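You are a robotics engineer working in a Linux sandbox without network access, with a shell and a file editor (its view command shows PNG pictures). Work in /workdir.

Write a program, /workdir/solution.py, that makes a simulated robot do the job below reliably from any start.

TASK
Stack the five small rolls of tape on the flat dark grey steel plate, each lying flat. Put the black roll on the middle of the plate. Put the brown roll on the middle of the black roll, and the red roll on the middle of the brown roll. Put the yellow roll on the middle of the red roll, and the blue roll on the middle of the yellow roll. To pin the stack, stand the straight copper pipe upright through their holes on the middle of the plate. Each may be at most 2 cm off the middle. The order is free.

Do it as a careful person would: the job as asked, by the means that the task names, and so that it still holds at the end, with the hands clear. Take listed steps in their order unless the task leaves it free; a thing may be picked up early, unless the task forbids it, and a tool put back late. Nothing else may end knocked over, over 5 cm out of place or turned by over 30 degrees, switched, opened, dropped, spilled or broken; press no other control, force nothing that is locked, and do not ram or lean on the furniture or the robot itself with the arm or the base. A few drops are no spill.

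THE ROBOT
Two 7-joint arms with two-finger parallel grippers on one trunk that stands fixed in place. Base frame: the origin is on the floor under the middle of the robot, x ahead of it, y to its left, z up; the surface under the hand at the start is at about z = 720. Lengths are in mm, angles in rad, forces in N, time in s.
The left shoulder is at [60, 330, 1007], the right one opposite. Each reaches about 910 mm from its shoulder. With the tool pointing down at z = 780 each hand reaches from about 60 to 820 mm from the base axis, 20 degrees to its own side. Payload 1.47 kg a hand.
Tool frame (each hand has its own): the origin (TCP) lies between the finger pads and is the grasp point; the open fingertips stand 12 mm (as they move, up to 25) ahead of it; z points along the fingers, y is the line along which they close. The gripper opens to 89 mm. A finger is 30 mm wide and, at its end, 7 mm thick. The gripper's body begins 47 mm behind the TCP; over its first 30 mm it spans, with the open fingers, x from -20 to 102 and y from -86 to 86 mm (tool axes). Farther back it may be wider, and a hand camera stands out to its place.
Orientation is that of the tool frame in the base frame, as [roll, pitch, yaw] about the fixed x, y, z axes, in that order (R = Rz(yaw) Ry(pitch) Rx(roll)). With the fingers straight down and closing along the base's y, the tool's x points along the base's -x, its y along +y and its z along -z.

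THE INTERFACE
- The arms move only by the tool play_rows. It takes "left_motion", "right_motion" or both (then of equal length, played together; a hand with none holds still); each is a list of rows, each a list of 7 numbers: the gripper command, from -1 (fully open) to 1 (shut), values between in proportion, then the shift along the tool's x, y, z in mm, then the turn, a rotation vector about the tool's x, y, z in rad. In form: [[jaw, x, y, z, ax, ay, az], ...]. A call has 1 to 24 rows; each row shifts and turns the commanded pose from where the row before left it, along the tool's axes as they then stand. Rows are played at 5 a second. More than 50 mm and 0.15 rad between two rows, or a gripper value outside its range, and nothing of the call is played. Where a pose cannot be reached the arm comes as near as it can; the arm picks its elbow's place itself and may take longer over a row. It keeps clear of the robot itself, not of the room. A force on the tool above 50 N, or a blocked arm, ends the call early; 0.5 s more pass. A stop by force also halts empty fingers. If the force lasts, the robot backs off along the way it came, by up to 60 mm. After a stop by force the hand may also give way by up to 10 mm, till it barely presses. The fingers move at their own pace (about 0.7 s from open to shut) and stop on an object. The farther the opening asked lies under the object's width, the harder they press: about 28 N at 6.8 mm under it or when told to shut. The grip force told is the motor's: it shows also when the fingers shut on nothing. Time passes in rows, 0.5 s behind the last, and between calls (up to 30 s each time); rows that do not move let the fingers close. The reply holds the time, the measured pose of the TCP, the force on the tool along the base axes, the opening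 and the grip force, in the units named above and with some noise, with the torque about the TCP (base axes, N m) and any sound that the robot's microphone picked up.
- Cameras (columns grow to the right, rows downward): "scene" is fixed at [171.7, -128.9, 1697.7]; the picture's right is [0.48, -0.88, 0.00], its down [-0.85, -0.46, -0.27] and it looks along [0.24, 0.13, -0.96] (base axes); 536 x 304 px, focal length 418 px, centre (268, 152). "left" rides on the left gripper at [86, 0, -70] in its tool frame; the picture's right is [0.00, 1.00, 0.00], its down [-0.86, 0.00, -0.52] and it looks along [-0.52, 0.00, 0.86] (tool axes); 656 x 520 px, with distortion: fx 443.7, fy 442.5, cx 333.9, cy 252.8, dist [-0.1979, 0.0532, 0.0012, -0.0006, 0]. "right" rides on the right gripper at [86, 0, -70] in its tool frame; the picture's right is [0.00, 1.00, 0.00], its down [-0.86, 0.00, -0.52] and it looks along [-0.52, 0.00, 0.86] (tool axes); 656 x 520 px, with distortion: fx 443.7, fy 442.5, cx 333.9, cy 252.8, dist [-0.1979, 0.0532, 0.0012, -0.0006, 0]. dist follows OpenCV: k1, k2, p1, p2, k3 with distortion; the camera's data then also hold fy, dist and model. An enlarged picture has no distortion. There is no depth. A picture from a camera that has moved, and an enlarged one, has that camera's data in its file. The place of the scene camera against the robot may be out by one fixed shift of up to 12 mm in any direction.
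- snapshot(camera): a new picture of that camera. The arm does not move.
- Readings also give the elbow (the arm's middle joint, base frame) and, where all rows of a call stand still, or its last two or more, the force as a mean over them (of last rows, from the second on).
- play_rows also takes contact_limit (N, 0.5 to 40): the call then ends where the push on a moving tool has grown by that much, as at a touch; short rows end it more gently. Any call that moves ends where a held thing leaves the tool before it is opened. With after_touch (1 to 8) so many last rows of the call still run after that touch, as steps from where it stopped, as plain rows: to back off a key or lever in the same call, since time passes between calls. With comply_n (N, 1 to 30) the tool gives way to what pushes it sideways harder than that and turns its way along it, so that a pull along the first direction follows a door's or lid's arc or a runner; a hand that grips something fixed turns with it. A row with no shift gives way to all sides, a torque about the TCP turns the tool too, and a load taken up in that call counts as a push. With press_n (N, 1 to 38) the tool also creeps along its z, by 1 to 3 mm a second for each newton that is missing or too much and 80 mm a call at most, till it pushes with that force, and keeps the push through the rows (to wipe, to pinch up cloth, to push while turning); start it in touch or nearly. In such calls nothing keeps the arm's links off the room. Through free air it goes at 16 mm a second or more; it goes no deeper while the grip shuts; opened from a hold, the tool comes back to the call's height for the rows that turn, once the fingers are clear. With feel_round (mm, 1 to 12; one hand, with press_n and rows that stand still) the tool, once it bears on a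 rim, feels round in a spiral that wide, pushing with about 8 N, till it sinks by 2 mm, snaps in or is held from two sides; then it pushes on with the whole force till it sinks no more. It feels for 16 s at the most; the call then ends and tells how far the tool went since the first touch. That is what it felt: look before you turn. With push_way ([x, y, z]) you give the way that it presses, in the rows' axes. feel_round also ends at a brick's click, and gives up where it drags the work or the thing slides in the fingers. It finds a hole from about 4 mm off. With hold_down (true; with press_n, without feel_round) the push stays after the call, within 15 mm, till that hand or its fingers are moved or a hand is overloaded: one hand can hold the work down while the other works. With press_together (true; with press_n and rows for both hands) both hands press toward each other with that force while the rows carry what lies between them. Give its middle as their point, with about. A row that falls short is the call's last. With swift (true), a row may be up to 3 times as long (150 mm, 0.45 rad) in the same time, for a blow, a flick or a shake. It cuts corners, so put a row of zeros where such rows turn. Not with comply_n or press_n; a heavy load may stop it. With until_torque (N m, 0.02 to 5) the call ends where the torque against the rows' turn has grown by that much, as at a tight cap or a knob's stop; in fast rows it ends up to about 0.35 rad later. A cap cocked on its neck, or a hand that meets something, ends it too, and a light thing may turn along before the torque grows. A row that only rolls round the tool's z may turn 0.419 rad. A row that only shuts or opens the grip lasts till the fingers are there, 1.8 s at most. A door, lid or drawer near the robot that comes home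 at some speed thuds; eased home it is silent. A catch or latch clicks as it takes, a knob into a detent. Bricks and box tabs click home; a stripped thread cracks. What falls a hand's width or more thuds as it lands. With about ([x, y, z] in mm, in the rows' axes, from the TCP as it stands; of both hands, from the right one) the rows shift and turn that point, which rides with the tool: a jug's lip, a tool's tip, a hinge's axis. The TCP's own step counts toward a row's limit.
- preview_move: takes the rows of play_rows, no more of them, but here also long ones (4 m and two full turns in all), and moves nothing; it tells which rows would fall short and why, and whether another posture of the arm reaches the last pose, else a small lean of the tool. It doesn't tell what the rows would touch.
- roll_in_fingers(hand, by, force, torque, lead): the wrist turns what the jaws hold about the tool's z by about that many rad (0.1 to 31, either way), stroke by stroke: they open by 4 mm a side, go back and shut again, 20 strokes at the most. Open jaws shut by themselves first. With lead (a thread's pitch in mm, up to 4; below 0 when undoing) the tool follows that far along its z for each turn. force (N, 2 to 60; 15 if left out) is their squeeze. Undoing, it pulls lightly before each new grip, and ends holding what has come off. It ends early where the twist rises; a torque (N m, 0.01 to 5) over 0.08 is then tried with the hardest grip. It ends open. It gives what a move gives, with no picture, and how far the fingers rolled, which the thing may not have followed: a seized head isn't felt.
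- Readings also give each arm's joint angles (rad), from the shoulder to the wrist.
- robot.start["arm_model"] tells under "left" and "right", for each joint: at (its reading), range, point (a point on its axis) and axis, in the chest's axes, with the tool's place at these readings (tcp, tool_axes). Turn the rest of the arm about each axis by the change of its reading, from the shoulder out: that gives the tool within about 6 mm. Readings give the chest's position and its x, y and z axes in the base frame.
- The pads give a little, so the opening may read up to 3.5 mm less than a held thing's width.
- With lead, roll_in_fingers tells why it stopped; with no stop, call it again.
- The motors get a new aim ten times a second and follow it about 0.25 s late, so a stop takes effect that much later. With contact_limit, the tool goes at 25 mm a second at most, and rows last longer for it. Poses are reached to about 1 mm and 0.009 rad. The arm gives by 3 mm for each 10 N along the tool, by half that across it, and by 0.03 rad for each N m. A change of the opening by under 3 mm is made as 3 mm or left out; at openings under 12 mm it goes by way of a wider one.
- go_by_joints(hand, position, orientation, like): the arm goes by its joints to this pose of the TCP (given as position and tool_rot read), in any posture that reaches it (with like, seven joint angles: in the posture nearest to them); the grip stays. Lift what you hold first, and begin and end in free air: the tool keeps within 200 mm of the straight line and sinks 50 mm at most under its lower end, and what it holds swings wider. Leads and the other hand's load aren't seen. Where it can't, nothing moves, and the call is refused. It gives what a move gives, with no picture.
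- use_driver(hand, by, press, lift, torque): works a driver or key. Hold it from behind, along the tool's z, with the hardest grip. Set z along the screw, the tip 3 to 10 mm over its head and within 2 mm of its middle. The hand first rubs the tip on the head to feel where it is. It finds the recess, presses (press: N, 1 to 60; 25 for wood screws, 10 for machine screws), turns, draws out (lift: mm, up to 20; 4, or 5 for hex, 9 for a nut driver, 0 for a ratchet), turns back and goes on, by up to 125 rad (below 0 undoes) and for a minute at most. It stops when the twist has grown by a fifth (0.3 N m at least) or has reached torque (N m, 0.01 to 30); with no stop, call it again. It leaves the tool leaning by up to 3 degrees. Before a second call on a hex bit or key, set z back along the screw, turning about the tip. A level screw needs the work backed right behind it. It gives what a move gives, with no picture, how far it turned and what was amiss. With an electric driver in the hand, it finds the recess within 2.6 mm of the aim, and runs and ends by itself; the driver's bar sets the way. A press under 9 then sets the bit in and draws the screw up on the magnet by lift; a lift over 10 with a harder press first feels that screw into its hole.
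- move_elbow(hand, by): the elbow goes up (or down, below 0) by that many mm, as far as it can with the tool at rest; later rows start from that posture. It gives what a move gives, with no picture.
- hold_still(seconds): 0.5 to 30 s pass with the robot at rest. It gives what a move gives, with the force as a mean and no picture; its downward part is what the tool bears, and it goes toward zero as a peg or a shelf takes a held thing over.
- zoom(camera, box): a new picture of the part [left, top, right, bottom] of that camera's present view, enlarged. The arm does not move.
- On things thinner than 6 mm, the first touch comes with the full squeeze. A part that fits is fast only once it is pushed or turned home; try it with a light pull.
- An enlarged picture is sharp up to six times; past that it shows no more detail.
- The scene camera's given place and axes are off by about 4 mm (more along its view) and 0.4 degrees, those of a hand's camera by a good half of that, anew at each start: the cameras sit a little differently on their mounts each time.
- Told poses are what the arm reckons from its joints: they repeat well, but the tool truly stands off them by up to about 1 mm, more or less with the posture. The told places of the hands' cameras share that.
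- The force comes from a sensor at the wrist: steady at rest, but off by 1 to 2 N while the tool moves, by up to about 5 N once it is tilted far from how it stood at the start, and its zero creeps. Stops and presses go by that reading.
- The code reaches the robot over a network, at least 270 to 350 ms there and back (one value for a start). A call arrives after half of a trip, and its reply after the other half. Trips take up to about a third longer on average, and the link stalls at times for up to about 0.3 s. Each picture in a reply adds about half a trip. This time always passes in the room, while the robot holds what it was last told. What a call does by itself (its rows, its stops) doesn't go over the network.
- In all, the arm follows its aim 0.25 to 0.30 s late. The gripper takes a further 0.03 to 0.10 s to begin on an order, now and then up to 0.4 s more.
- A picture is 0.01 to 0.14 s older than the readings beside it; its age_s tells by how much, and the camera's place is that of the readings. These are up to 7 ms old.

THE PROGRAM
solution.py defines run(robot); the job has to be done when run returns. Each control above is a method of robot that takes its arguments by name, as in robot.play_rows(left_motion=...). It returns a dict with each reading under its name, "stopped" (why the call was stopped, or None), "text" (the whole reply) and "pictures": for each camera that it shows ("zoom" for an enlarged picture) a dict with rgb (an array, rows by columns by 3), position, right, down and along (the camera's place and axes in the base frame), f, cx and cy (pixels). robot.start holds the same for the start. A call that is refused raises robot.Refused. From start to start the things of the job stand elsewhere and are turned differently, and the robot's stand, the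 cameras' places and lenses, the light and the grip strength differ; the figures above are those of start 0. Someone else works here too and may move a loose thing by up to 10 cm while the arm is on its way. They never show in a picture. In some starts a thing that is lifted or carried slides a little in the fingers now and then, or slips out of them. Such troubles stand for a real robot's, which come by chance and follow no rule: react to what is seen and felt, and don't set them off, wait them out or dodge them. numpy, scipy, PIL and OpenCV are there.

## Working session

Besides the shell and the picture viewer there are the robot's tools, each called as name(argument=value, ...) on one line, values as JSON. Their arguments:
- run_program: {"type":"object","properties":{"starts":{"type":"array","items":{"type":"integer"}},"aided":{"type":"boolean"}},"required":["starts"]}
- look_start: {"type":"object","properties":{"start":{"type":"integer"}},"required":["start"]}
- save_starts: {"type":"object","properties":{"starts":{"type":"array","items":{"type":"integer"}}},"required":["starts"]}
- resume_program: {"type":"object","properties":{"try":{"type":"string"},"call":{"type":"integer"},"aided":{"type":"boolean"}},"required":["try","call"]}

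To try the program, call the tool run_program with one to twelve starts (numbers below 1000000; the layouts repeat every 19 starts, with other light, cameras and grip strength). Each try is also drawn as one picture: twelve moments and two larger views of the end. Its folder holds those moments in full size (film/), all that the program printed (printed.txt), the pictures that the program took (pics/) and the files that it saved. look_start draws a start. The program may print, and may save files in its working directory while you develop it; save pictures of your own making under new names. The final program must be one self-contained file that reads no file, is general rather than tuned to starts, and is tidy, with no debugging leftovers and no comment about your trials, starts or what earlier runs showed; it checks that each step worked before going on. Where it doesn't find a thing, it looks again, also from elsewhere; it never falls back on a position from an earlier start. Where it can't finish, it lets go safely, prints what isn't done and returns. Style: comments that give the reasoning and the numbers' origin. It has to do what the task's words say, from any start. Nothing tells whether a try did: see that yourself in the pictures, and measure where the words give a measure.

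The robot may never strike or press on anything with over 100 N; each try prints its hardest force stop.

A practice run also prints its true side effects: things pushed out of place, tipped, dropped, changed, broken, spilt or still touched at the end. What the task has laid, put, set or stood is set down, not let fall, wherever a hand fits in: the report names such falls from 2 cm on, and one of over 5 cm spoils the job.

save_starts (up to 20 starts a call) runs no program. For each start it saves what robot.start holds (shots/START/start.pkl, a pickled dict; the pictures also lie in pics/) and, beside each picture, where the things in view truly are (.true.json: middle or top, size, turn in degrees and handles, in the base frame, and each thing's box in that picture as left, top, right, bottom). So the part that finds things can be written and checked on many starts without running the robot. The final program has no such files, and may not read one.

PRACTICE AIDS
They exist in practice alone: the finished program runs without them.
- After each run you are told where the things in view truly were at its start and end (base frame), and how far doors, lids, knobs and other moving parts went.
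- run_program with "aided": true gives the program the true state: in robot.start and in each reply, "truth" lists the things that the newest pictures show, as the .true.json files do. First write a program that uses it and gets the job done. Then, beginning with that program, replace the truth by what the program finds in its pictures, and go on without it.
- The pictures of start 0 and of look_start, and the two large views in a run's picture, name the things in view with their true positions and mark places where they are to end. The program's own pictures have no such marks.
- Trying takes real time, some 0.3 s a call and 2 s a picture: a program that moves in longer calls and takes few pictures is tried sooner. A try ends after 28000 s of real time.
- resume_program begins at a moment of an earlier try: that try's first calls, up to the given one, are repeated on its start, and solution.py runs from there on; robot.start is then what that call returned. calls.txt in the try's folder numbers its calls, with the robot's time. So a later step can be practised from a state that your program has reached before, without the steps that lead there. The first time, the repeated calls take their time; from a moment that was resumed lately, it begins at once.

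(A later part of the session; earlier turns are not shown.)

run_program(starts=[9,4,10,17,5,12], aided=true)

```text
start 9: the program ran to its end; ended at 44 s after 39 calls; force stops 0; side effects: none; picture: runs/003_start9/film.png
truly, at the start (base frame, mm): insulating tape middle [392.0, -328.0, 729.0], turned 126.0 degrees; steel wall plate middle [659.0, -62.0, 726.0], turned -95.0 degrees; insulating tape middle [687.0, 93.0, 729.0], turned -159.0 degrees; insulating tape middle [677.0, -396.0, 729.0], turned -85.0 degrees; insulating tape middle [659.0, 216.0, 729.0], turned -44.0 degrees; insulating tape middle [432.0, -235.0, 729.0], turned -21.0 degrees; copper joint middle [393.0, 70.0, 731.0], turned -90.0 degrees; additive bottle middle [539.0, -381.0, 805.0], turned -132.0 degrees; flux tin middle [710.0, -280.0, 835.0], turned -130.0 degrees; duct tape middle [480.0, -20.0, 743.0], turned -125.0 degrees; additive bottle middle [449.0, -471.0, 805.0], turned -132.0 degrees; small carton middle [710.0, -283.0, 760.0], turned -110.0 degrees; brass elbow middle [395.0, -70.0, 735.0], turned -134.0 degrees; large brass nipple middle [420.0, 245.0, 745.0], turned -30.0 degrees; large waste socket middle [570.0, 270.0, 768.0], turned -152.0 degrees; medium brass nipple middle [480.0, 270.0, 740.0], turned 10.0 degrees
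truly, at the end (base frame, mm): insulating tape middle [392.0, -328.0, 729.0], turned 126.0 degrees; steel wall plate middle [659.0, -62.0, 726.0], turned -95.0 degrees; insulating tape middle [687.0, 93.0, 729.0], turned -159.0 degrees; insulating tape middle [677.0, -396.0, 729.0], turned -85.0 degrees; insulating tape middle [659.0, 216.0, 729.0], turned -44.0 degrees; insulating tape middle [432.0, -235.0, 729.0], turned -21.0 degrees; copper joint middle [393.0, 70.0, 731.0], turned -90.0 degrees; large brass nipple middle [420.0, 245.0, 745.0], turned -30.0 degrees; large brass nipple middle [400.0, 290.0, 745.0], turned -50.0 degrees; large brass nipple middle [390.0, 335.0, 745.0], turned -70.0 degrees; medium brass nipple middle [480.0, 270.0, 740.0], turned 10.0 degrees; medium brass nipple middle [460.0, 320.0, 740.0], turned -10.0 degrees; brass elbow middle [395.0, -70.0, 735.0], turned -134.0 degrees; large waste socket middle [570.0, 270.0, 768.0], turned -152.0 degrees; medium brass nipple middle [400.0, 375.0, 740.0], turned -90.0 degrees; duct tape middle [480.0, -20.0, 743.0], turned -125.0 degrees
2.332, 0.909, 1.047, 0.086] [-0.771, -1.028, 0.545, 2.717, 0.805, 0.958, -0.688]
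snapshot S t None stop None ['left'] 1.9
snapshot S t None stop None ['right'] 2.4
play_rows  t 20.1 stop None [] 6.5
    [ 0.1 -1.5  0.1] [-1.4 -1.1 -0.1] [-1.225, -0.897, 1.419, 1.972, 0.935, 0.894, -0.079] [-1.127, -0.456, 1.038, 2.283, 0.712, 0.642, -0.513]
snapshot S t None stop None ['left'] 2.4
snapshot S t None stop None ['right'] 2.2
play_rows  t 22.6 stop None [] 3.8
    [ 0.1 -0.2  0.2] [-0.1 -0.4  0.3] [-1.403, -0.852, 1.508, 1.881, 0.937, 0.876, -0.138] [-1.372, -0.358, 1.337, 2.14, 0.588, 0.6, -0.354]
snapshot S t None stop None ['left'] 1.7
snapshot S t None stop None ['right'] 2.3
play_rows  t 24.8 stop None [] 3.4
    [-0.1  1.1  0.1] [ 0.3  0.2 -1.1] [-1.419, -0.897, 1.553, 1.78, 0.92, 0.911, -0.028] [-1.412, -0.278, 1.3, 2.143, 0.541, 0.583, -0.436]
snapshot S t None stop None ['left'] 1.7
snapshot S t None stop None ['right'] 2.2
play_rows  t 28.9 stop None [] 6.3
    [ 1.8 -1.1  1. ] [ 1.6 -0.8  2.2] [-1.279, -0.675, 1.189, 2.232, 0.939, 0.792, -0.56] [-1.15, -0.639, 1.417, 2.073, 0.672, 0.719, -0.007]
snapshot S t None stop None ['left'] 1.8
snapshot S t None stop None ['right'] 1.7
play_rows  t 31.9 stop None [] 5.2
    [-1.2  1.1  0.1] [-0.  -0.2 -0.7] [-1.496, -0.557, 1.36, 2.115, 0.887, 0.735, -0.576] [-1.4, -0.651, 1.634, 1.892, 0.665, 0.738, 0.033]
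snapshot S t None stop None ['left'] 2.0
snapshot S t None stop None ['right'] 2.3
play_rows  t 34.1 stop None [] 4.1
    [ 0.2  0.3 -0.2] [-0.2  1.2  0.3] [-1.452, -0.637, 1.386, 2.091, 0.916, 0.759, -0.485] [-1.372, -0.592, 1.562, 1.979, 0.674, 0.7, -0.072]
snapshot S t None stop None ['left'] 2.0
snapshot S t None stop None ['right'] 2.4
play_rows  t 38.2 stop None [] 6.3
    [-0.2 -0.3  0.1] [ 0.4  1.3 -1.1] [-0.668, -1.347, 0.593, 2.787, 0.834, 1.164, -0.518] [-0.354, -1.159, 0.908, 2.569, 0.756, 1.002, 0.101]
snapshot S t None stop None ['left'] 2.0
snapshot S t None stop None ['right'] 2.1
play_rows  t 40.6 stop None [] 3.5
    [ 0.6 -0.1  0.3] [ 0.5 -0.3  0.1] [-0.782, -1.126, 0.642, 2.707, 0.883, 1.031, -0.625] [-0.499, -1.018, 1.016, 2.442, 0.763, 0.918, 0.103]
snapshot S t None stop None ['left'] 1.6
snapshot S t None stop None ['right'] 2.1
play_rows  t 43.1 stop None [] 3.4
    [-0.7  0.1 -0.7] [-0.4 -0.4 -0. ] [-0.71, -1.192, 0.731, 2.69, 0.909, 1.051, -0.483] [-0.468, -1.042, 0.909, 2.545, 0.759, 0.909, 0.0]
snapshot S t None stop None ['left'] 1.7
snapshot S t None stop None ['right'] 2.2

start 4: the program ran to its end; ended at 49 s after 39 calls; force stops 0; side effects: none; picture: runs/003_start4/film.png
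truly, at the start (base frame, mm): insulating tape middle [400.0, -322.0, 729.0], turned -40.0 degrees; steel wall plate middle [651.0, -86.0, 726.0], turned -2.0 degrees; insulating tape middle [679.0, 188.0, 729.0], turned -25.0 degrees; insulating tape middle [514.0, -268.0, 729.0], turned -42.0 degrees; insulating tape middle [525.0, 98.0, 729.0], turned -27.0 degrees; insulating tape middle [382.0, -196.0, 729.0], turned -130.0 degrees; copper joint middle [393.0, 70.0, 731.0], turned -90.0 degrees; additive bottle middle [539.0, -381.0, 805.0], turned -132.0 degrees; duct tape middle [480.0, -20.0, 743.0], turned -125.0 degrees; large waste socket middle [570.0, 270.0, 768.0], turned -152.0 degrees; flux tin middle [710.0, -280.0, 835.0], turned -130.0 degrees; large brass nipple middle [420.0, 245.0, 745.0], turned -30.0 degrees; medium brass nipple middle [480.0, 270.0, 740.0], turned 10.0 degrees; additive bottle middle [449.0, -471.0, 805.0], turned -132.0 degrees; brass elbow middle [395.0, -70.0, 735.0], turned -134.0 degrees; large brass nipple middle [400.0, 290.0, 745.0], turned -50.0 degrees
truly, at the end (base frame, mm): insulating tape middle [400.0, -322.0, 729.0], turned -40.0 degrees; steel wall plate middle [651.0, -86.0, 726.0], turned -2.0 degrees; insulating tape middle [679.0, 188.0, 729.0], turned -25.0 degrees; insulating tape middle [514.0, -268.0, 729.0], turned -42.0 degrees; insulating tape middle [525.0, 98.0, 729.0], turned -27.0 degrees; insulating tape middle [382.0, -196.0, 729.0], turned -130.0 degrees; copper joint middle [393.0, 70.0, 731.0], turned -90.0 degrees; large brass nipple middle [420.0, 245.0, 745.0], turned -30.0 degrees; large brass nipple middle [400.0, 290.0, 745.0], turned -50.0 degrees; large brass nipple middle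 [390.0, 335.0, 745.0], turned -70.0 degrees; medium brass nipple middle [480.0, 270.0, 740.0], turned 10.0 degrees; medium brass nipple middle [460.0, 320.0, 740.0], turned -10.0 degrees; brass elbow middle [395.0, -70.0, 735.0], turned -134.0 degrees; large waste socket middle [570.0, 270.0, 768.0], turned -152.0 degrees; medium brass nipple middle [400.0, 375.0, 740.0], turned -90.0 degrees; duct tape middle [480.0, -20.0, 743.0], turned -125.0 degrees
, 2.327, 0.908, 1.049, 0.093] [-0.771, -1.035, 0.536, 2.724, 0.808, 0.96, -0.691]
snapshot S t None stop None ['left'] 1.8
snapshot S t None stop None ['right'] 2.2
play_rows  t 20.0 stop None [] 6.4
    [-1.2 -0.1  0.7] [ 0.1 -0.2 -0.5] [-1.22, -0.894, 1.414, 1.977, 0.934, 0.895, -0.08] [-1.141, -0.456, 1.054, 2.276, 0.703, 0.644, -0.499]
snapshot S t None stop None ['left'] 1.9
snapshot S t None stop None ['right'] 2.5
play_rows  t 22.7 stop None [] 4.2
    [ 0.1 -0.5  0.7] [1.  0.4 0.6] [-1.403, -0.85, 1.508, 1.878, 0.935, 0.878, -0.138] [-1.368, -0.351, 1.337, 2.14, 0.585, 0.592, -0.356]
snapshot S t None stop None ['left'] 1.9
snapshot S t None stop None ['right'] 2.1
play_rows  t 26.2 stop None [] 5.8
    [ 1.3  1.2 -0.1] [-0.6 -0.6 -0.4] [-1.426, -0.899, 1.559, 1.775, 0.916, 0.911, -0.031] [-1.396, -0.274, 1.283, 2.147, 0.543, 0.581, -0.442]
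snapshot S t None stop None ['left'] 2.1
snapshot S t None stop None ['right'] 2.4
play_rows  t 30.9 stop None [] 9.3
    [-0.4 -0.3 -1.2] [0.5 0.8 0.3] [-1.269, -0.674, 1.183, 2.244, 0.949, 0.782, -0.569] [-1.15, -0.649, 1.417, 2.077, 0.689, 0.721, -0.012]
snapshot S t None stop None ['left'] 1.8
snapshot S t None stop None ['right'] 2.4
play_rows  t 34.2 stop None [] 5.1
    [-0.  -1.2  0.3] [ 0.1 -0.2  0.2] [-1.508, -0.581, 1.365, 2.108, 0.908, 0.747, -0.583] [-1.401, -0.654, 1.628, 1.888, 0.679, 0.747, 0.017]
snapshot S t None stop None ['left'] 1.7
snapshot S t None stop None ['right'] 1.9
play_rows  t 37.6 stop None [] 5.2
    [ 0.2  1.2 -0.2] [0.1 0.3 0.2] [-1.454, -0.623, 1.388, 2.091, 0.908, 0.757, -0.482] [-1.368, -0.597, 1.559, 1.981, 0.67, 0.695, -0.063]
snapshot S t None stop None ['left'] 2.1
snapshot S t None stop None ['right'] 2.4
play_rows  t 41.0 stop None [] 6.2
    [-0.3 -1.  -0.4] [-0.5 -1.2  1.1] [-0.667, -1.351, 0.593, 2.793, 0.841, 1.164, -0.52] [-0.351, -1.159, 0.897, 2.569, 0.747, 1.005, 0.101]
snapshot S t None stop None ['left'] 2.6
snapshot S t None stop None ['right'] 2.5
play_rows  t 44.6 stop None [] 5.2
    [-0.8 -0.1  0.9] [ 0.6  0.5 -0.8] [-0.78, -1.138, 0.644, 2.71, 0.878, 1.033, -0.62] [-0.499, -1.011, 1.018, 2.44, 0.756, 0.916, 0.108]
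snapshot S t None stop None ['left'] 2.4
snapshot S t None stop None ['right'] 2.2
play_rows  t 48.0 stop None [] 4.7
    [ 0.8  0.2 -0. ] [-0.1  0.2  0.4] [-0.724, -1.187, 0.733, 2.679, 0.913, 1.059, -0.485] [-0.469, -1.035, 0.908, 2.539, 0.752, 0.911, -0.003]
snapshot S t None stop None ['left'] 1.8
snapshot S t None stop None ['right'] 2.3

start 10: the program ran to its end; ended at 44 s after 39 calls; force stops 0; side effects: none; picture: runs/003_start10/film.png
truly, at the start (base frame, mm): insulating tape middle [432.0, -382.0, 729.0], turned -156.0 degrees; steel wall plate middle [693.0, -72.0, 726.0], turned 33.0 degrees; insulating tape middle [711.0, 143.0, 729.0], turned 9.0 degrees; insulating tape middle [610.0, -293.0, 729.0], turned -146.0 degrees; insulating tape middle [547.0, 88.0, 729.0], turned -6.0 degrees; insulating tape middle [447.0, -230.0, 729.0], turned -134.0 degrees; copper joint middle [443.0, 20.0, 731.0], turned -90.0 degrees; large brass nipple middle [470.0, 195.0, 745.0], turned -30.0 degrees; large brass nipple middle [450.0, 240.0, 745.0], turned -50.0 degrees; medium brass nipple middle [530.0, 220.0, 740.0], turned 10.0 degrees; additive bottle middle [589.0, -431.0, 805.0], turned -132.0 degrees; large waste socket middle [620.0, 220.0, 768.0], turned -152.0 degrees; duct tape middle [530.0, -70.0, 743.0], turned -125.0 degrees; large brass nipple middle [440.0, 285.0, 745.0], turned -70.0 degrees; medium brass nipple middle [510.0, 270.0, 740.0], turned -10.0 degrees; additive bottle middle [499.0, -521.0, 805.0], turned -132.0 degrees
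truly, at the end (base frame, mm): insulating tape middle [432.0, -382.0, 729.0], turned -156.0 degrees; steel wall plate middle [693.0, -72.0, 726.0], turned 33.0 degrees; insulating tape middle [711.0, 143.0, 729.0], turned 9.0 degrees; insulating tape middle [610.0, -293.0, 729.0], turned -146.0 degrees; insulating tape middle [547.0, 88.0, 729.0], turned -6.0 degrees; insulating tape middle [447.0, -230.0, 729.0], turned -134.0 degrees; copper joint middle [443.0, 20.0, 731.0], turned -90.0 degrees; large brass nipple middle [440.0, 285.0, 745.0], turned -70.0 degrees; large brass nipple middle [450.0, 240.0, 745.0], turned -50.0 degrees; brass elbow middle [445.0, -120.0, 735.0], turned -134.0 degrees; medium brass nipple middle [450.0, 325.0, 740.0], turned -90.0 degrees; large brass nipple middle [470.0, 195.0, 745.0], turned -30.0 degrees; medium brass nipple middle [510.0, 270.0, 740.0], turned -10.0 degrees; medium brass nipple middle [530.0, 220.0, 740.0], turned 10.0 degrees; duct tape middle [530.0, -70.0, 743.0], turned -125.0 degrees; large waste socket middle [620.0, 220.0, 768.0], turned -152.0 degrees
3, 2.339, 0.909, 1.04, 0.086] [-0.78, -1.031, 0.541, 2.719, 0.812, 0.965, -0.702]
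snapshot S t None stop None ['left'] 1.7
snapshot S t None stop None ['right'] 2.4
play_rows  t 20.3 stop None [] 6.2
    [-0.3 -1.   0.1] [-0.3 -0.9 -0.2] [-1.223, -0.878, 1.424, 1.972, 0.915, 0.887, -0.068] [-1.138, -0.452, 1.047, 2.276, 0.705, 0.646, -0.497]
snapshot S t None stop None ['left'] 1.8
snapshot S t None stop None ['right'] 1.9
play_rows  t 23.3 stop None [] 4.5
    [ 0.1  0.1 -0.5] [ 0.8  0.1 -0.8] [-1.407, -0.853, 1.51, 1.878, 0.939, 0.88, -0.138] [-1.375, -0.347, 1.344, 2.138, 0.572, 0.595, -0.356]
snapshot S t None stop None ['left'] 1.6
snapshot S t None stop None ['right'] 2.2
play_rows  t 26.3 stop None [] 5.3
    [ 0.8  0.9 -0.2] [-0.   0.6  0.4] [-1.422, -0.902, 1.555, 1.777, 0.92, 0.911, -0.031] [-1.389, -0.276, 1.278, 2.149, 0.548, 0.578, -0.433]
snapshot S t None stop None ['left'] 1.7
snapshot S t None stop None ['right'] 2.0
play_rows  t 29.5 stop None [] 5.3
    [-0.1  0.5 -0.3] [-1.2  0.   0.6] [-1.267, -0.67, 1.178, 2.244, 0.946, 0.784, -0.572] [-1.14, -0.648, 1.41, 2.08, 0.684, 0.723, -0.017]
snapshot S t None stop None ['left'] 2.0
snapshot S t None stop None ['right'] 2.1
play_rows  t 32.5 stop None [] 5.3
    [0.2 0.4 0.6] [-0.4 -0.6 -0.7] [-1.503, -0.56, 1.367, 2.11, 0.878, 0.735, -0.56] [-1.398, -0.651, 1.63, 1.892, 0.674, 0.744, 0.021]
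snapshot S t None stop None ['left'] 1.8
snapshot S t None stop None ['right'] 2.1
play_rows  t 34.9 stop None [] 3.1
    [ 0.6 -0.5  0.4] [ 0.2  0.1 -0. ] [-1.449, -0.623, 1.388, 2.091, 0.901, 0.752, -0.475] [-1.375, -0.592, 1.564, 1.976, 0.665, 0.705, -0.065]
snapshot S t None stop None ['left'] 1.7
snapshot S t None stop None ['right'] 2.2
play_rows  t 38.2 stop None [] 5.5
    [-1.1  1.   0.1] [-0.  -0.2 -1.2] [-0.665, -1.351, 0.583, 2.796, 0.838, 1.162, -0.525] [-0.347, -1.164, 0.906, 2.578, 0.754, 0.993, 0.106]
snapshot S t None stop None ['left'] 1.9
snapshot S t None stop None ['right'] 1.9
play_rows  t 40.5 stop None [] 2.9
    [ 0.7 -0.2 -0.8] [0.4 0.3 0.2] [-0.77, -1.115, 0.642, 2.705, 0.864, 1.023, -0.609] [-0.496, -1.009, 1.014, 2.442, 0.756, 0.916, 0.103]
snapshot S t None stop None ['left'] 1.4
snapshot S t None stop None ['right'] 2.0
play_rows  t 42.7 stop None [] 3.3
    [-0.6 -0.6 -0.2] [-0.9  0.3 -0.6] [-0.709, -1.192, 0.733, 2.688, 0.908, 1.049, -0.476] [-0.461, -1.035, 0.908, 2.546, 0.75, 0.904, 0.003]
snapshot S t None stop None ['left'] 1.5
snapshot S t None stop None ['right'] 2.0

start 17: the program ran to its end; ended at 50 s after 39 calls; force stops 0; side effects: none; picture: runs/003_start17/film.png
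truly, at the start (base frame, mm): insulating tape middle [467.0, -309.0, 729.0], turned 122.0 degrees; steel wall plate middle [696.0, -40.0, 726.0], turned -102.0 degrees; insulating tape middle [751.0, 153.0, 729.0], turned 141.0 degrees; insulating tape middle [587.0, -224.0, 729.0], turned -170.0 degrees; insulating tape middle [518.0, 142.0, 729.0], turned -65.0 degrees; insulating tape middle [455.0, -161.0, 729.0], turned -95.0 degrees; copper joint middle [443.0, 70.0, 731.0], turned -90.0 degrees; large waste socket middle [620.0, 270.0, 768.0], turned -152.0 degrees; medium brass nipple middle [530.0, 270.0, 740.0], turned 10.0 degrees; large brass nipple middle [470.0, 245.0, 745.0], turned -30.0 degrees; medium brass nipple middle [510.0, 320.0, 740.0], turned -10.0 degrees; large brass nipple middle [450.0, 290.0, 745.0], turned -50.0 degrees; large brass nipple middle [440.0, 335.0, 745.0], turned -70.0 degrees; paper tape middle [700.0, 430.0, 831.0], turned -152.0 degrees; small carton middle [700.0, 427.0, 808.0], turned -140.0 degrees; medium brass nipple middle [450.0, 375.0, 740.0], turned -90.0 degrees
truly, at the end (base frame, mm): insulating tape middle [467.0, -309.0, 729.0], turned 122.0 degrees; steel wall plate middle [696.0, -40.0, 726.0], turned -102.0 degrees; insulating tape middle [751.0, 153.0, 729.0], turned 141.0 degrees; insulating tape middle [587.0, -224.0, 729.0], turned -170.0 degrees; insulating tape middle [518.0, 142.0, 729.0], turned -65.0 degrees; insulating tape middle [455.0, -161.0, 729.0], turned -95.0 degrees; copper joint middle [443.0, 70.0, 731.0], turned -90.0 degrees; large brass nipple middle [450.0, 290.0, 745.0], turned -50.0 degrees; large brass nipple middle [470.0, 245.0, 745.0], turned -30.0 degrees;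 large brass nipple middle [440.0, 335.0, 745.0], turned -70.0 degrees; brass elbow middle [445.0, -70.0, 735.0], turned -134.0 degrees; medium brass nipple middle [510.0, 320.0, 740.0], turned -10.0 degrees; medium brass nipple middle [450.0, 375.0, 740.0], turned -90.0 degrees; medium brass nipple middle [530.0, 270.0, 740.0], turned 10.0 degrees; duct tape middle [530.0, -20.0, 743.0], turned -125.0 degrees; large waste socket middle [620.0, 270.0, 768.0], turned -152.0 degrees
09, 2.386, 0.394, 0.768, 0.457] [-0.543, -0.955, 0.386, 2.756, 0.599, 0.822, -0.534]
snapshot S t None stop None ['left'] 2.3
snapshot S t None stop None ['right'] 2.6
play_rows  t 20.4 stop None [] 7.0
    [-1.2 -1.  -0.6] [-0.   0.6 -0.3] [-1.138, -0.344, 1.576, 2.04, 0.14, 0.618, 0.435] [-0.773, -0.297, 0.742, 2.307, 0.391, 0.539, -0.281]
snapshot S t None stop None ['left'] 1.8
snapshot S t None stop None ['right'] 2.2
play_rows  t 23.9 stop None [] 4.9
    [0.6 0.2 0.8] [ 0.1 -0.2  0.2] [-1.477, -0.347, 1.82, 1.937, 0.194, 0.62, 0.314] [-0.874, -0.12, 0.906, 2.169, 0.136, 0.51, -0.045]
snapshot S t None stop None ['left'] 2.4
snapshot S t None stop None ['right'] 2.6
play_rows  t 26.7 stop None [] 3.6
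    [-0.3  0.7 -0.1] [-0.3  0.  -0.3] [-1.527, -0.447, 1.911, 1.831, 0.255, 0.674, 0.36] [-0.876, -0.108, 0.812, 2.169, 0.211, 0.515, -0.202]
snapshot S t None stop None ['left'] 2.0
snapshot S t None stop None ['right'] 2.3
play_rows  t 30.6 stop None [] 6.4
    [-0.3 -0.7 -1.2] [ 0.5 -0.3 -0.1] [-0.768, -0.316, 0.822, 2.307, 0.363, 0.531, -0.173] [-0.988, -0.271, 1.381, 2.117, 0.068, 0.583, 0.405]
snapshot S t None stop None ['left'] 2.0
snapshot S t None stop None ['right'] 2.2
play_rows  t 33.1 stop None [] 3.6
    [ 0.3 -0.4  1.2] [-0.  -0.9  1.5] [-0.887, -0.122, 0.899, 2.169, 0.161, 0.511, -0.084] [-1.522, -0.319, 1.892, 1.922, 0.12, 0.623, 0.384]
snapshot S t None stop None ['left'] 1.9
snapshot S t None stop None ['right'] 2.6
play_rows  t 36.6 stop None [] 5.0
    [ 0.2  1.6 -1.5] [ 0.6  1.7 -1.3] [-0.869, -0.108, 0.977, 2.155, 0.056, 0.515, 0.091] [-1.45, -0.227, 1.772, 2.018, 0.056, 0.567, 0.339]
snapshot S t None stop None ['left'] 2.0
snapshot S t None stop None ['right'] 2.5
play_rows  t 41.0 stop None [] 8.3
    [ 0.6 -0.7  0.3] [ 0.3 -0.3  0.4] [-0.353, -1.187, 0.428, 2.826, 0.541, 0.953, -0.274] [-0.115, -0.939, 0.775, 2.599, 0.431, 0.843, 0.349]
snapshot S t None stop None ['left'] 2.2
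snapshot S t None stop None ['right'] 2.7
play_rows  t 44.6 stop None [] 6.1
    [-0.7 -1.3 -0. ] [-0.7 -0.4  0.2] [-0.431, -0.976, 0.429, 2.758, 0.555, 0.808, -0.367] [-0.253, -0.766, 0.878, 2.478, 0.4, 0.757, 0.374]
snapshot S t None stop None ['left'] 2.0
snapshot S t None stop None ['right'] 2.2
play_rows  t 48.2 stop None [] 4.4
    [ 0.7  0.7 -0. ] [ 1.3  0.  -0.3] [-0.391, -0.984, 0.546, 2.726, 0.583, 0.822, -0.232] [-0.215, -0.82, 0.754, 2.576, 0.41, 0.747, 0.253]
snapshot S t None stop None ['left'] 1.7
snapshot S t None stop None ['right'] 2.5

start 5: the program ran to its end; ended at 48 s after 39 calls; force stops 0; side effects: none; picture: runs/003_start5/film.png
truly, at the start (base frame, mm): insulating tape middle [428.0, -317.0, 729.0], turned 80.0 degrees; steel wall plate middle [645.0, 5.0, 726.0], turned 150.0 degrees; insulating tape middle [657.0, 192.0, 729.0], turned 26.0 degrees; insulating tape middle [518.0, -218.0, 729.0], turned -101.0 degrees; insulating tape middle [541.0, 151.0, 729.0], turned 74.0 degrees; insulating tape middle [433.0, -173.0, 729.0], turned 71.0 degrees; copper joint middle [393.0, 70.0, 731.0], turned -90.0 degrees; flux tin middle [710.0, -280.0, 835.0], turned -130.0 degrees; additive bottle middle [539.0, -381.0, 805.0], turned -132.0 degrees; large waste socket middle [570.0, 270.0, 768.0], turned -152.0 degrees; small carton middle [710.0, -283.0, 760.0], turned -110.0 degrees; medium brass nipple middle [480.0, 270.0, 740.0], turned 10.0 degrees; large brass nipple middle [420.0, 245.0, 745.0], turned -30.0 degrees; medium brass nipple middle [460.0, 320.0, 740.0], turned -10.0 degrees; large brass nipple middle [400.0, 290.0, 745.0], turned -50.0 degrees; paper tape middle [650.0, 430.0, 831.0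], turned -152.0 degrees
truly, at the end (base frame, mm): insulating tape middle [428.0, -317.0, 729.0], turned 80.0 degrees; steel wall plate middle [645.0, 5.0, 726.0], turned 150.0 degrees; insulating tape middle [657.0, 192.0, 729.0], turned 26.0 degrees; insulating tape middle [518.0, -218.0, 729.0], turned -101.0 degrees; insulating tape middle [541.0, 151.0, 729.0], turned 74.0 degrees; insulating tape middle [433.0, -173.0, 729.0], turned 71.0 degrees; copper joint middle [393.0, 70.0, 731.0], turned -90.0 degrees; large brass nipple middle [420.0, 245.0, 745.0], turned -30.0 degrees; large brass nipple middle [400.0, 290.0, 745.0], turned -50.0 degrees; large brass nipple middle [390.0, 335.0, 745.0], turned -70.0 degrees; medium brass nipple middle [480.0, 270.0, 740.0], turned 10.0 degrees; medium brass nipple middle [460.0, 320.0, 740.0], turned -10.0 degrees; brass elbow middle [395.0, -70.0, 735.0], turned -134.0 degrees; large waste socket middle [570.0, 270.0, 768.0], turned -152.0 degrees; medium brass nipple middle [400.0, 375.0, 740.0], turned -90.0 degrees; duct tape middle [480.0, -20.0, 743.0], turned -125.0 degrees
745, 1.011, 2.386, 0.41, 0.773, 0.442] [0.642, -1.084, -0.6, 2.728, -0.784, 0.941, 0.51]
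snapshot S t None stop None ['left'] 1.9
snapshot S t None stop None ['right'] 2.3
play_rows  t 20.6 stop None [] 7.0
    [-0.4 -1.1  0.3] [-1.  -0.6 -0.3] [-1.141, -0.361, 1.573, 2.037, 0.175, 0.62, 0.403] [1.068, -0.415, -0.997, 2.286, -0.637, 0.618, 0.452]
snapshot S t None stop None ['left'] 2.0
snapshot S t None stop None ['right'] 2.3
play_rows  t 23.2 stop None [] 3.2
    [-0.8  0.3 -0.2] [0.1 0.1 0.3] [-1.454, -0.36, 1.796, 1.946, 0.218, 0.616, 0.302] [1.278, -0.201, -1.187, 2.157, -0.421, 0.546, 0.356]
snapshot S t None stop None ['left'] 2.5
snapshot S t None stop None ['right'] 2.7
play_rows  t 25.7 stop None [] 3.5
    [ 0.8  0.1 -0.5] [0.3 0.4 0.1] [-1.522, -0.461, 1.899, 1.831, 0.279, 0.672, 0.347] [1.285, -0.267, -1.281, 2.152, -0.426, 0.553, 0.243]
snapshot S t None stop None ['left'] 1.9
snapshot S t None stop None ['right'] 2.5
play_rows  t 29.8 stop None [] 6.9
    [ 0.5 -0.1 -0.2] [ 1.8 -0.4 -1.7] [-0.778, -0.312, 0.829, 2.297, 0.377, 0.541, -0.187] [1.299, -0.047, -0.827, 2.094, -0.466, 0.641, 0.777]
snapshot S t None stop None ['left'] 2.0
snapshot S t None stop None ['right'] 2.4
play_rows  t 32.9 stop None [] 3.8
    [0.1 0.3 0.3] [-0.4  0.5 -0. ] [-0.897, -0.126, 0.908, 2.175, 0.175, 0.504, -0.098] [1.246, 0.166, -0.815, 1.927, -0.199, 0.621, 0.604]
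snapshot S t None stop None ['left'] 1.9
snapshot S t None stop None ['right'] 2.2
play_rows  t 36.1 stop None [] 6.1
    [ 0.6  0.6 -0.7] [-0.4 -0.1  0.3] [-0.953, -0.122, 1.061, 2.152, 0.07, 0.515, 0.08] [1.211, 0.07, -0.846, 2.014, -0.257, 0.588, 0.559]
snapshot S t None stop None ['left'] 2.1
snapshot S t None stop None ['right'] 2.3
play_rows  t 40.3 stop None [] 8.0
    [-0.1 -1.3 -0.2] [1.3 0.1 0.7] [-0.367, -1.194, 0.442, 2.824, 0.552, 0.963, -0.274] [1.257, -0.688, -0.36, 2.559, -0.782, 1.028, 1.285]
snapshot S t None stop None ['left'] 2.1
snapshot S t None stop None ['right'] 2.3
play_rows  t 43.6 stop None [] 5.9
    [-0.5 -0.5  0.3] [-1.5  0.7  0.1] [-0.428, -0.972, 0.422, 2.758, 0.553, 0.806, -0.368] [1.26, -0.506, -0.419, 2.44, -0.778, 0.934, 1.255]
snapshot S t None stop None ['left'] 1.7
snapshot S t None stop None ['right'] 1.8
play_rows  t 46.8 stop None [] 4.3
    [ 0.3  0.9 -0. ] [1.1 0.3 0.1] [-0.405, -0.988, 0.553, 2.721, 0.592, 0.834, -0.243] [1.213, -0.658, -0.468, 2.529, -0.824, 0.96, 1.182]
snapshot S t None stop None ['left'] 2.3
snapshot S t None stop None ['right'] 1.8

start 12: the program ran to its end; ended at 46 s after 39 calls; force stops 0; side effects: none; picture: runs/003_start12/film.png
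truly, at the start (base frame, mm): insulating tape middle [362.0, -327.0, 729.0], turned -134.0 degrees; steel wall plate middle [603.0, 5.0, 726.0], turned -7.0 degrees; insulating tape middle [578.0, 182.0, 729.0], turned -32.0 degrees; insulating tape middle [457.0, -216.0, 729.0], turned -13.0 degrees; insulating tape middle [472.0, 163.0, 729.0], turned 71.0 degrees; insulating tape middle [327.0, -162.0, 729.0], turned 153.0 degrees; copper joint middle [343.0, 70.0, 731.0], turned -90.0 degrees; large waste socket middle [520.0, 270.0, 768.0], turned -152.0 degrees; medium brass nipple middle [430.0, 270.0, 740.0], turned 10.0 degrees; large brass nipple middle [370.0, 245.0, 745.0], turned -30.0 degrees; medium brass nipple middle [410.0, 320.0, 740.0], turned -10.0 degrees; duct tape middle [430.0, -20.0, 743.0], turned -125.0 degrees; gas cartridge middle [780.0, 180.0, 822.0], turned -120.0 degrees; additive bottle middle [489.0, -381.0, 805.0], turned -132.0 degrees; small carton middle [600.0, 427.0, 808.0], turned -140.0 degrees; small carton middle [600.0, 430.0, 782.0], turned -144.0 degrees
truly, at the end (base frame, mm): insulating tape middle [362.0, -327.0, 729.0], turned -134.0 degrees; steel wall plate middle [603.0, 5.0, 726.0], turned -7.0 degrees; insulating tape middle [578.0, 182.0, 729.0], turned -32.0 degrees; insulating tape middle [457.0, -216.0, 729.0], turned -13.0 degrees; insulating tape middle [472.0, 163.0, 729.0], turned 71.0 degrees; insulating tape middle [327.0, -162.0, 729.0], turned 153.0 degrees; copper joint middle [343.0, 70.0, 731.0], turned -90.0 degrees; large waste socket middle [520.0, 270.0, 768.0], turned -152.0 degrees; large brass nipple middle [370.0, 245.0, 745.0], turned -30.0 degrees; large brass nipple middle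 [350.0, 290.0, 745.0], turned -50.0 degrees; medium brass nipple middle [430.0, 270.0, 740.0], turned 10.0 degrees; medium brass nipple middle [410.0, 320.0, 740.0], turned -10.0 degrees; large brass nipple middle [340.0, 335.0, 745.0], turned -70.0 degrees; brass elbow middle [345.0, -70.0, 735.0], turned -134.0 degrees; duct tape middle [430.0, -20.0, 743.0], turned -125.0 degrees; medium brass nipple middle [350.0, 375.0, 740.0], turned -90.0 degrees
5, 1.105, 2.325, 0.906, 1.054, 0.091] [-0.548, -0.946, 0.384, 2.744, 0.59, 0.834, -0.525]
snapshot S t None stop None ['left'] 2.1
snapshot S t None stop None ['right'] 2.2
play_rows  t 21.3 stop None [] 6.6
    [-0.2 -1.6  0.5] [-0.3 -0.4  0.1] [-1.222, -0.892, 1.419, 1.976, 0.932, 0.887, -0.082] [-0.773, -0.298, 0.74, 2.307, 0.398, 0.539, -0.291]
snapshot S t None stop None ['left'] 1.8
snapshot S t None stop None ['right'] 2.2
play_rows  t 23.6 stop None [] 4.2
    [ 0.6  1.1 -0.7] [0.9 0.2 0.7] [-1.405, -0.84, 1.515, 1.885, 0.935, 0.867, -0.141] [-0.88, -0.119, 0.911, 2.164, 0.136, 0.511, -0.049]
snapshot S t None stop None ['left'] 2.0
snapshot S t None stop None ['right'] 2.2
play_rows  t 26.6 stop None [] 5.6
    [1.1 0.8 0.1] [ 0.5  0.8 -0.9] [-1.426, -0.909, 1.55, 1.773, 0.932, 0.92, -0.033] [-0.885, -0.106, 0.822, 2.168, 0.197, 0.511, -0.183]
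snapshot S t None stop None ['left'] 1.8
snapshot S t None stop None ['right'] 2.2
play_rows  t 29.9 stop None [] 4.9
    [-0.8 -0.1 -0.4] [-0.6  0.8  0.5] [-1.269, -0.677, 1.18, 2.243, 0.941, 0.789, -0.56] [-0.974, -0.271, 1.368, 2.119, 0.065, 0.583, 0.408]
snapshot S t None stop None ['left'] 1.8
snapshot S t None stop None ['right'] 2.2
play_rows  t 32.9 stop None [] 5.5
    [ 0.3 -2.1 -0.1] [ 0.2 -1.   0.2] [-1.503, -0.562, 1.368, 2.11, 0.892, 0.738, -0.578] [-1.518, -0.318, 1.89, 1.929, 0.12, 0.613, 0.38]
snapshot S t None stop None ['left'] 1.7
snapshot S t None stop None ['right'] 1.8
play_rows  t 35.8 stop None [] 5.1
    [0.2 1.5 1.3] [0.1 0.5 0.1] [-1.452, -0.634, 1.382, 2.089, 0.909, 0.761, -0.478] [-1.438, -0.225, 1.758, 2.016, 0.047, 0.572, 0.356]
snapshot S t None stop None ['left'] 1.9
snapshot S t None stop None ['right'] 2.2
play_rows  t 39.1 stop None [] 5.7
    [-0.2  0.8  0.3] [-0.6 -1.4 -0. ] [-0.67, -1.353, 0.588, 2.794, 0.841, 1.164, -0.527] [-0.119, -0.946, 0.773, 2.604, 0.445, 0.848, 0.332]
snapshot S t None stop None ['left'] 1.9
snapshot S t None stop None ['right'] 2.3
play_rows  t 42.2 stop None [] 4.9
    [ 0.7 -0.8 -0. ] [-0.4  0.4 -0.4] [-0.785, -1.127, 0.648, 2.705, 0.883, 1.037, -0.625] [-0.262, -0.775, 0.888, 2.48, 0.412, 0.754, 0.365]
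snapshot S t None stop None ['left'] 2.1
snapshot S t None stop None ['right'] 1.8
play_rows  t 44.4 stop None [] 3.2
    [-0.6  0.3 -0. ] [ 0.2 -0.5  0.7] [-0.728, -1.201, 0.735, 2.683, 0.918, 1.068, -0.492] [-0.209, -0.819, 0.744, 2.573, 0.408, 0.757, 0.258]
snapshot S t None stop None ['left'] 1.6
snapshot S t None stop None ['right'] 2.1
```

```bash
cd /workdir; ls runs
```

```text
002_start0
003_start10
003_start12
003_start17
003_start4
003_start5
003_start9
```

```bash
cd /workdir; python3 - <<'E'
import cv2,numpy as np,pickle
ims=[]
for s,idx in ((9,(7,13,12)),(4,(1,18,12))):
    L=pickle.load(open(f'runs/003_start{s}/log.pkl','rb'))
    P=[list(r['pictures'].values())[0] for n,t,r in L if n=='snapshot']
    ims+= [P[i]['rgb'][:,:,::-1] for i in idx]
    print([ (np.round(r['left_elbow']).astype(int).tolist(),np.round(r['right_elbow']).astype(int).tolist()) for n,t,r in L if n!='snapshot'][3::3])
    print([r['right_position'] for n,t,r in L if n!='snapshot'][6],P[7]['position'],P[7]['along'])
cv2.imwrite('pics/a.png',np.vstack([np.hstack(ims[:3]),np.hstack(ims[3:6])]))
E
```

```text
[([-158, 161, 1119], [-130, -143, 1139]), ([33, 102, 1196], [56, -216, 1282]), ([58, 155, 1248], [39, -155, 1247]), ([-138, 136, 1114], [-165, -202, 1154])]
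[572.9, -331.1, 1025.6] [ 610.2 -332.  1130.7] [-2.5e-03  6.0e-04 -1.0e+00]
[([-159, 162, 1118], [-130, -144, 1141]), ([32, 103, 1197], [58, -215, 1282]), ([57, 156, 1248], [37, -153, 1245]), ([-139, 136, 1113], [-166, -204, 1154])]
[574.4, -330.2, 1025.2] [ 612.5 -329.7 1130.1] [-0.005  -0.0024 -1.    ]
```

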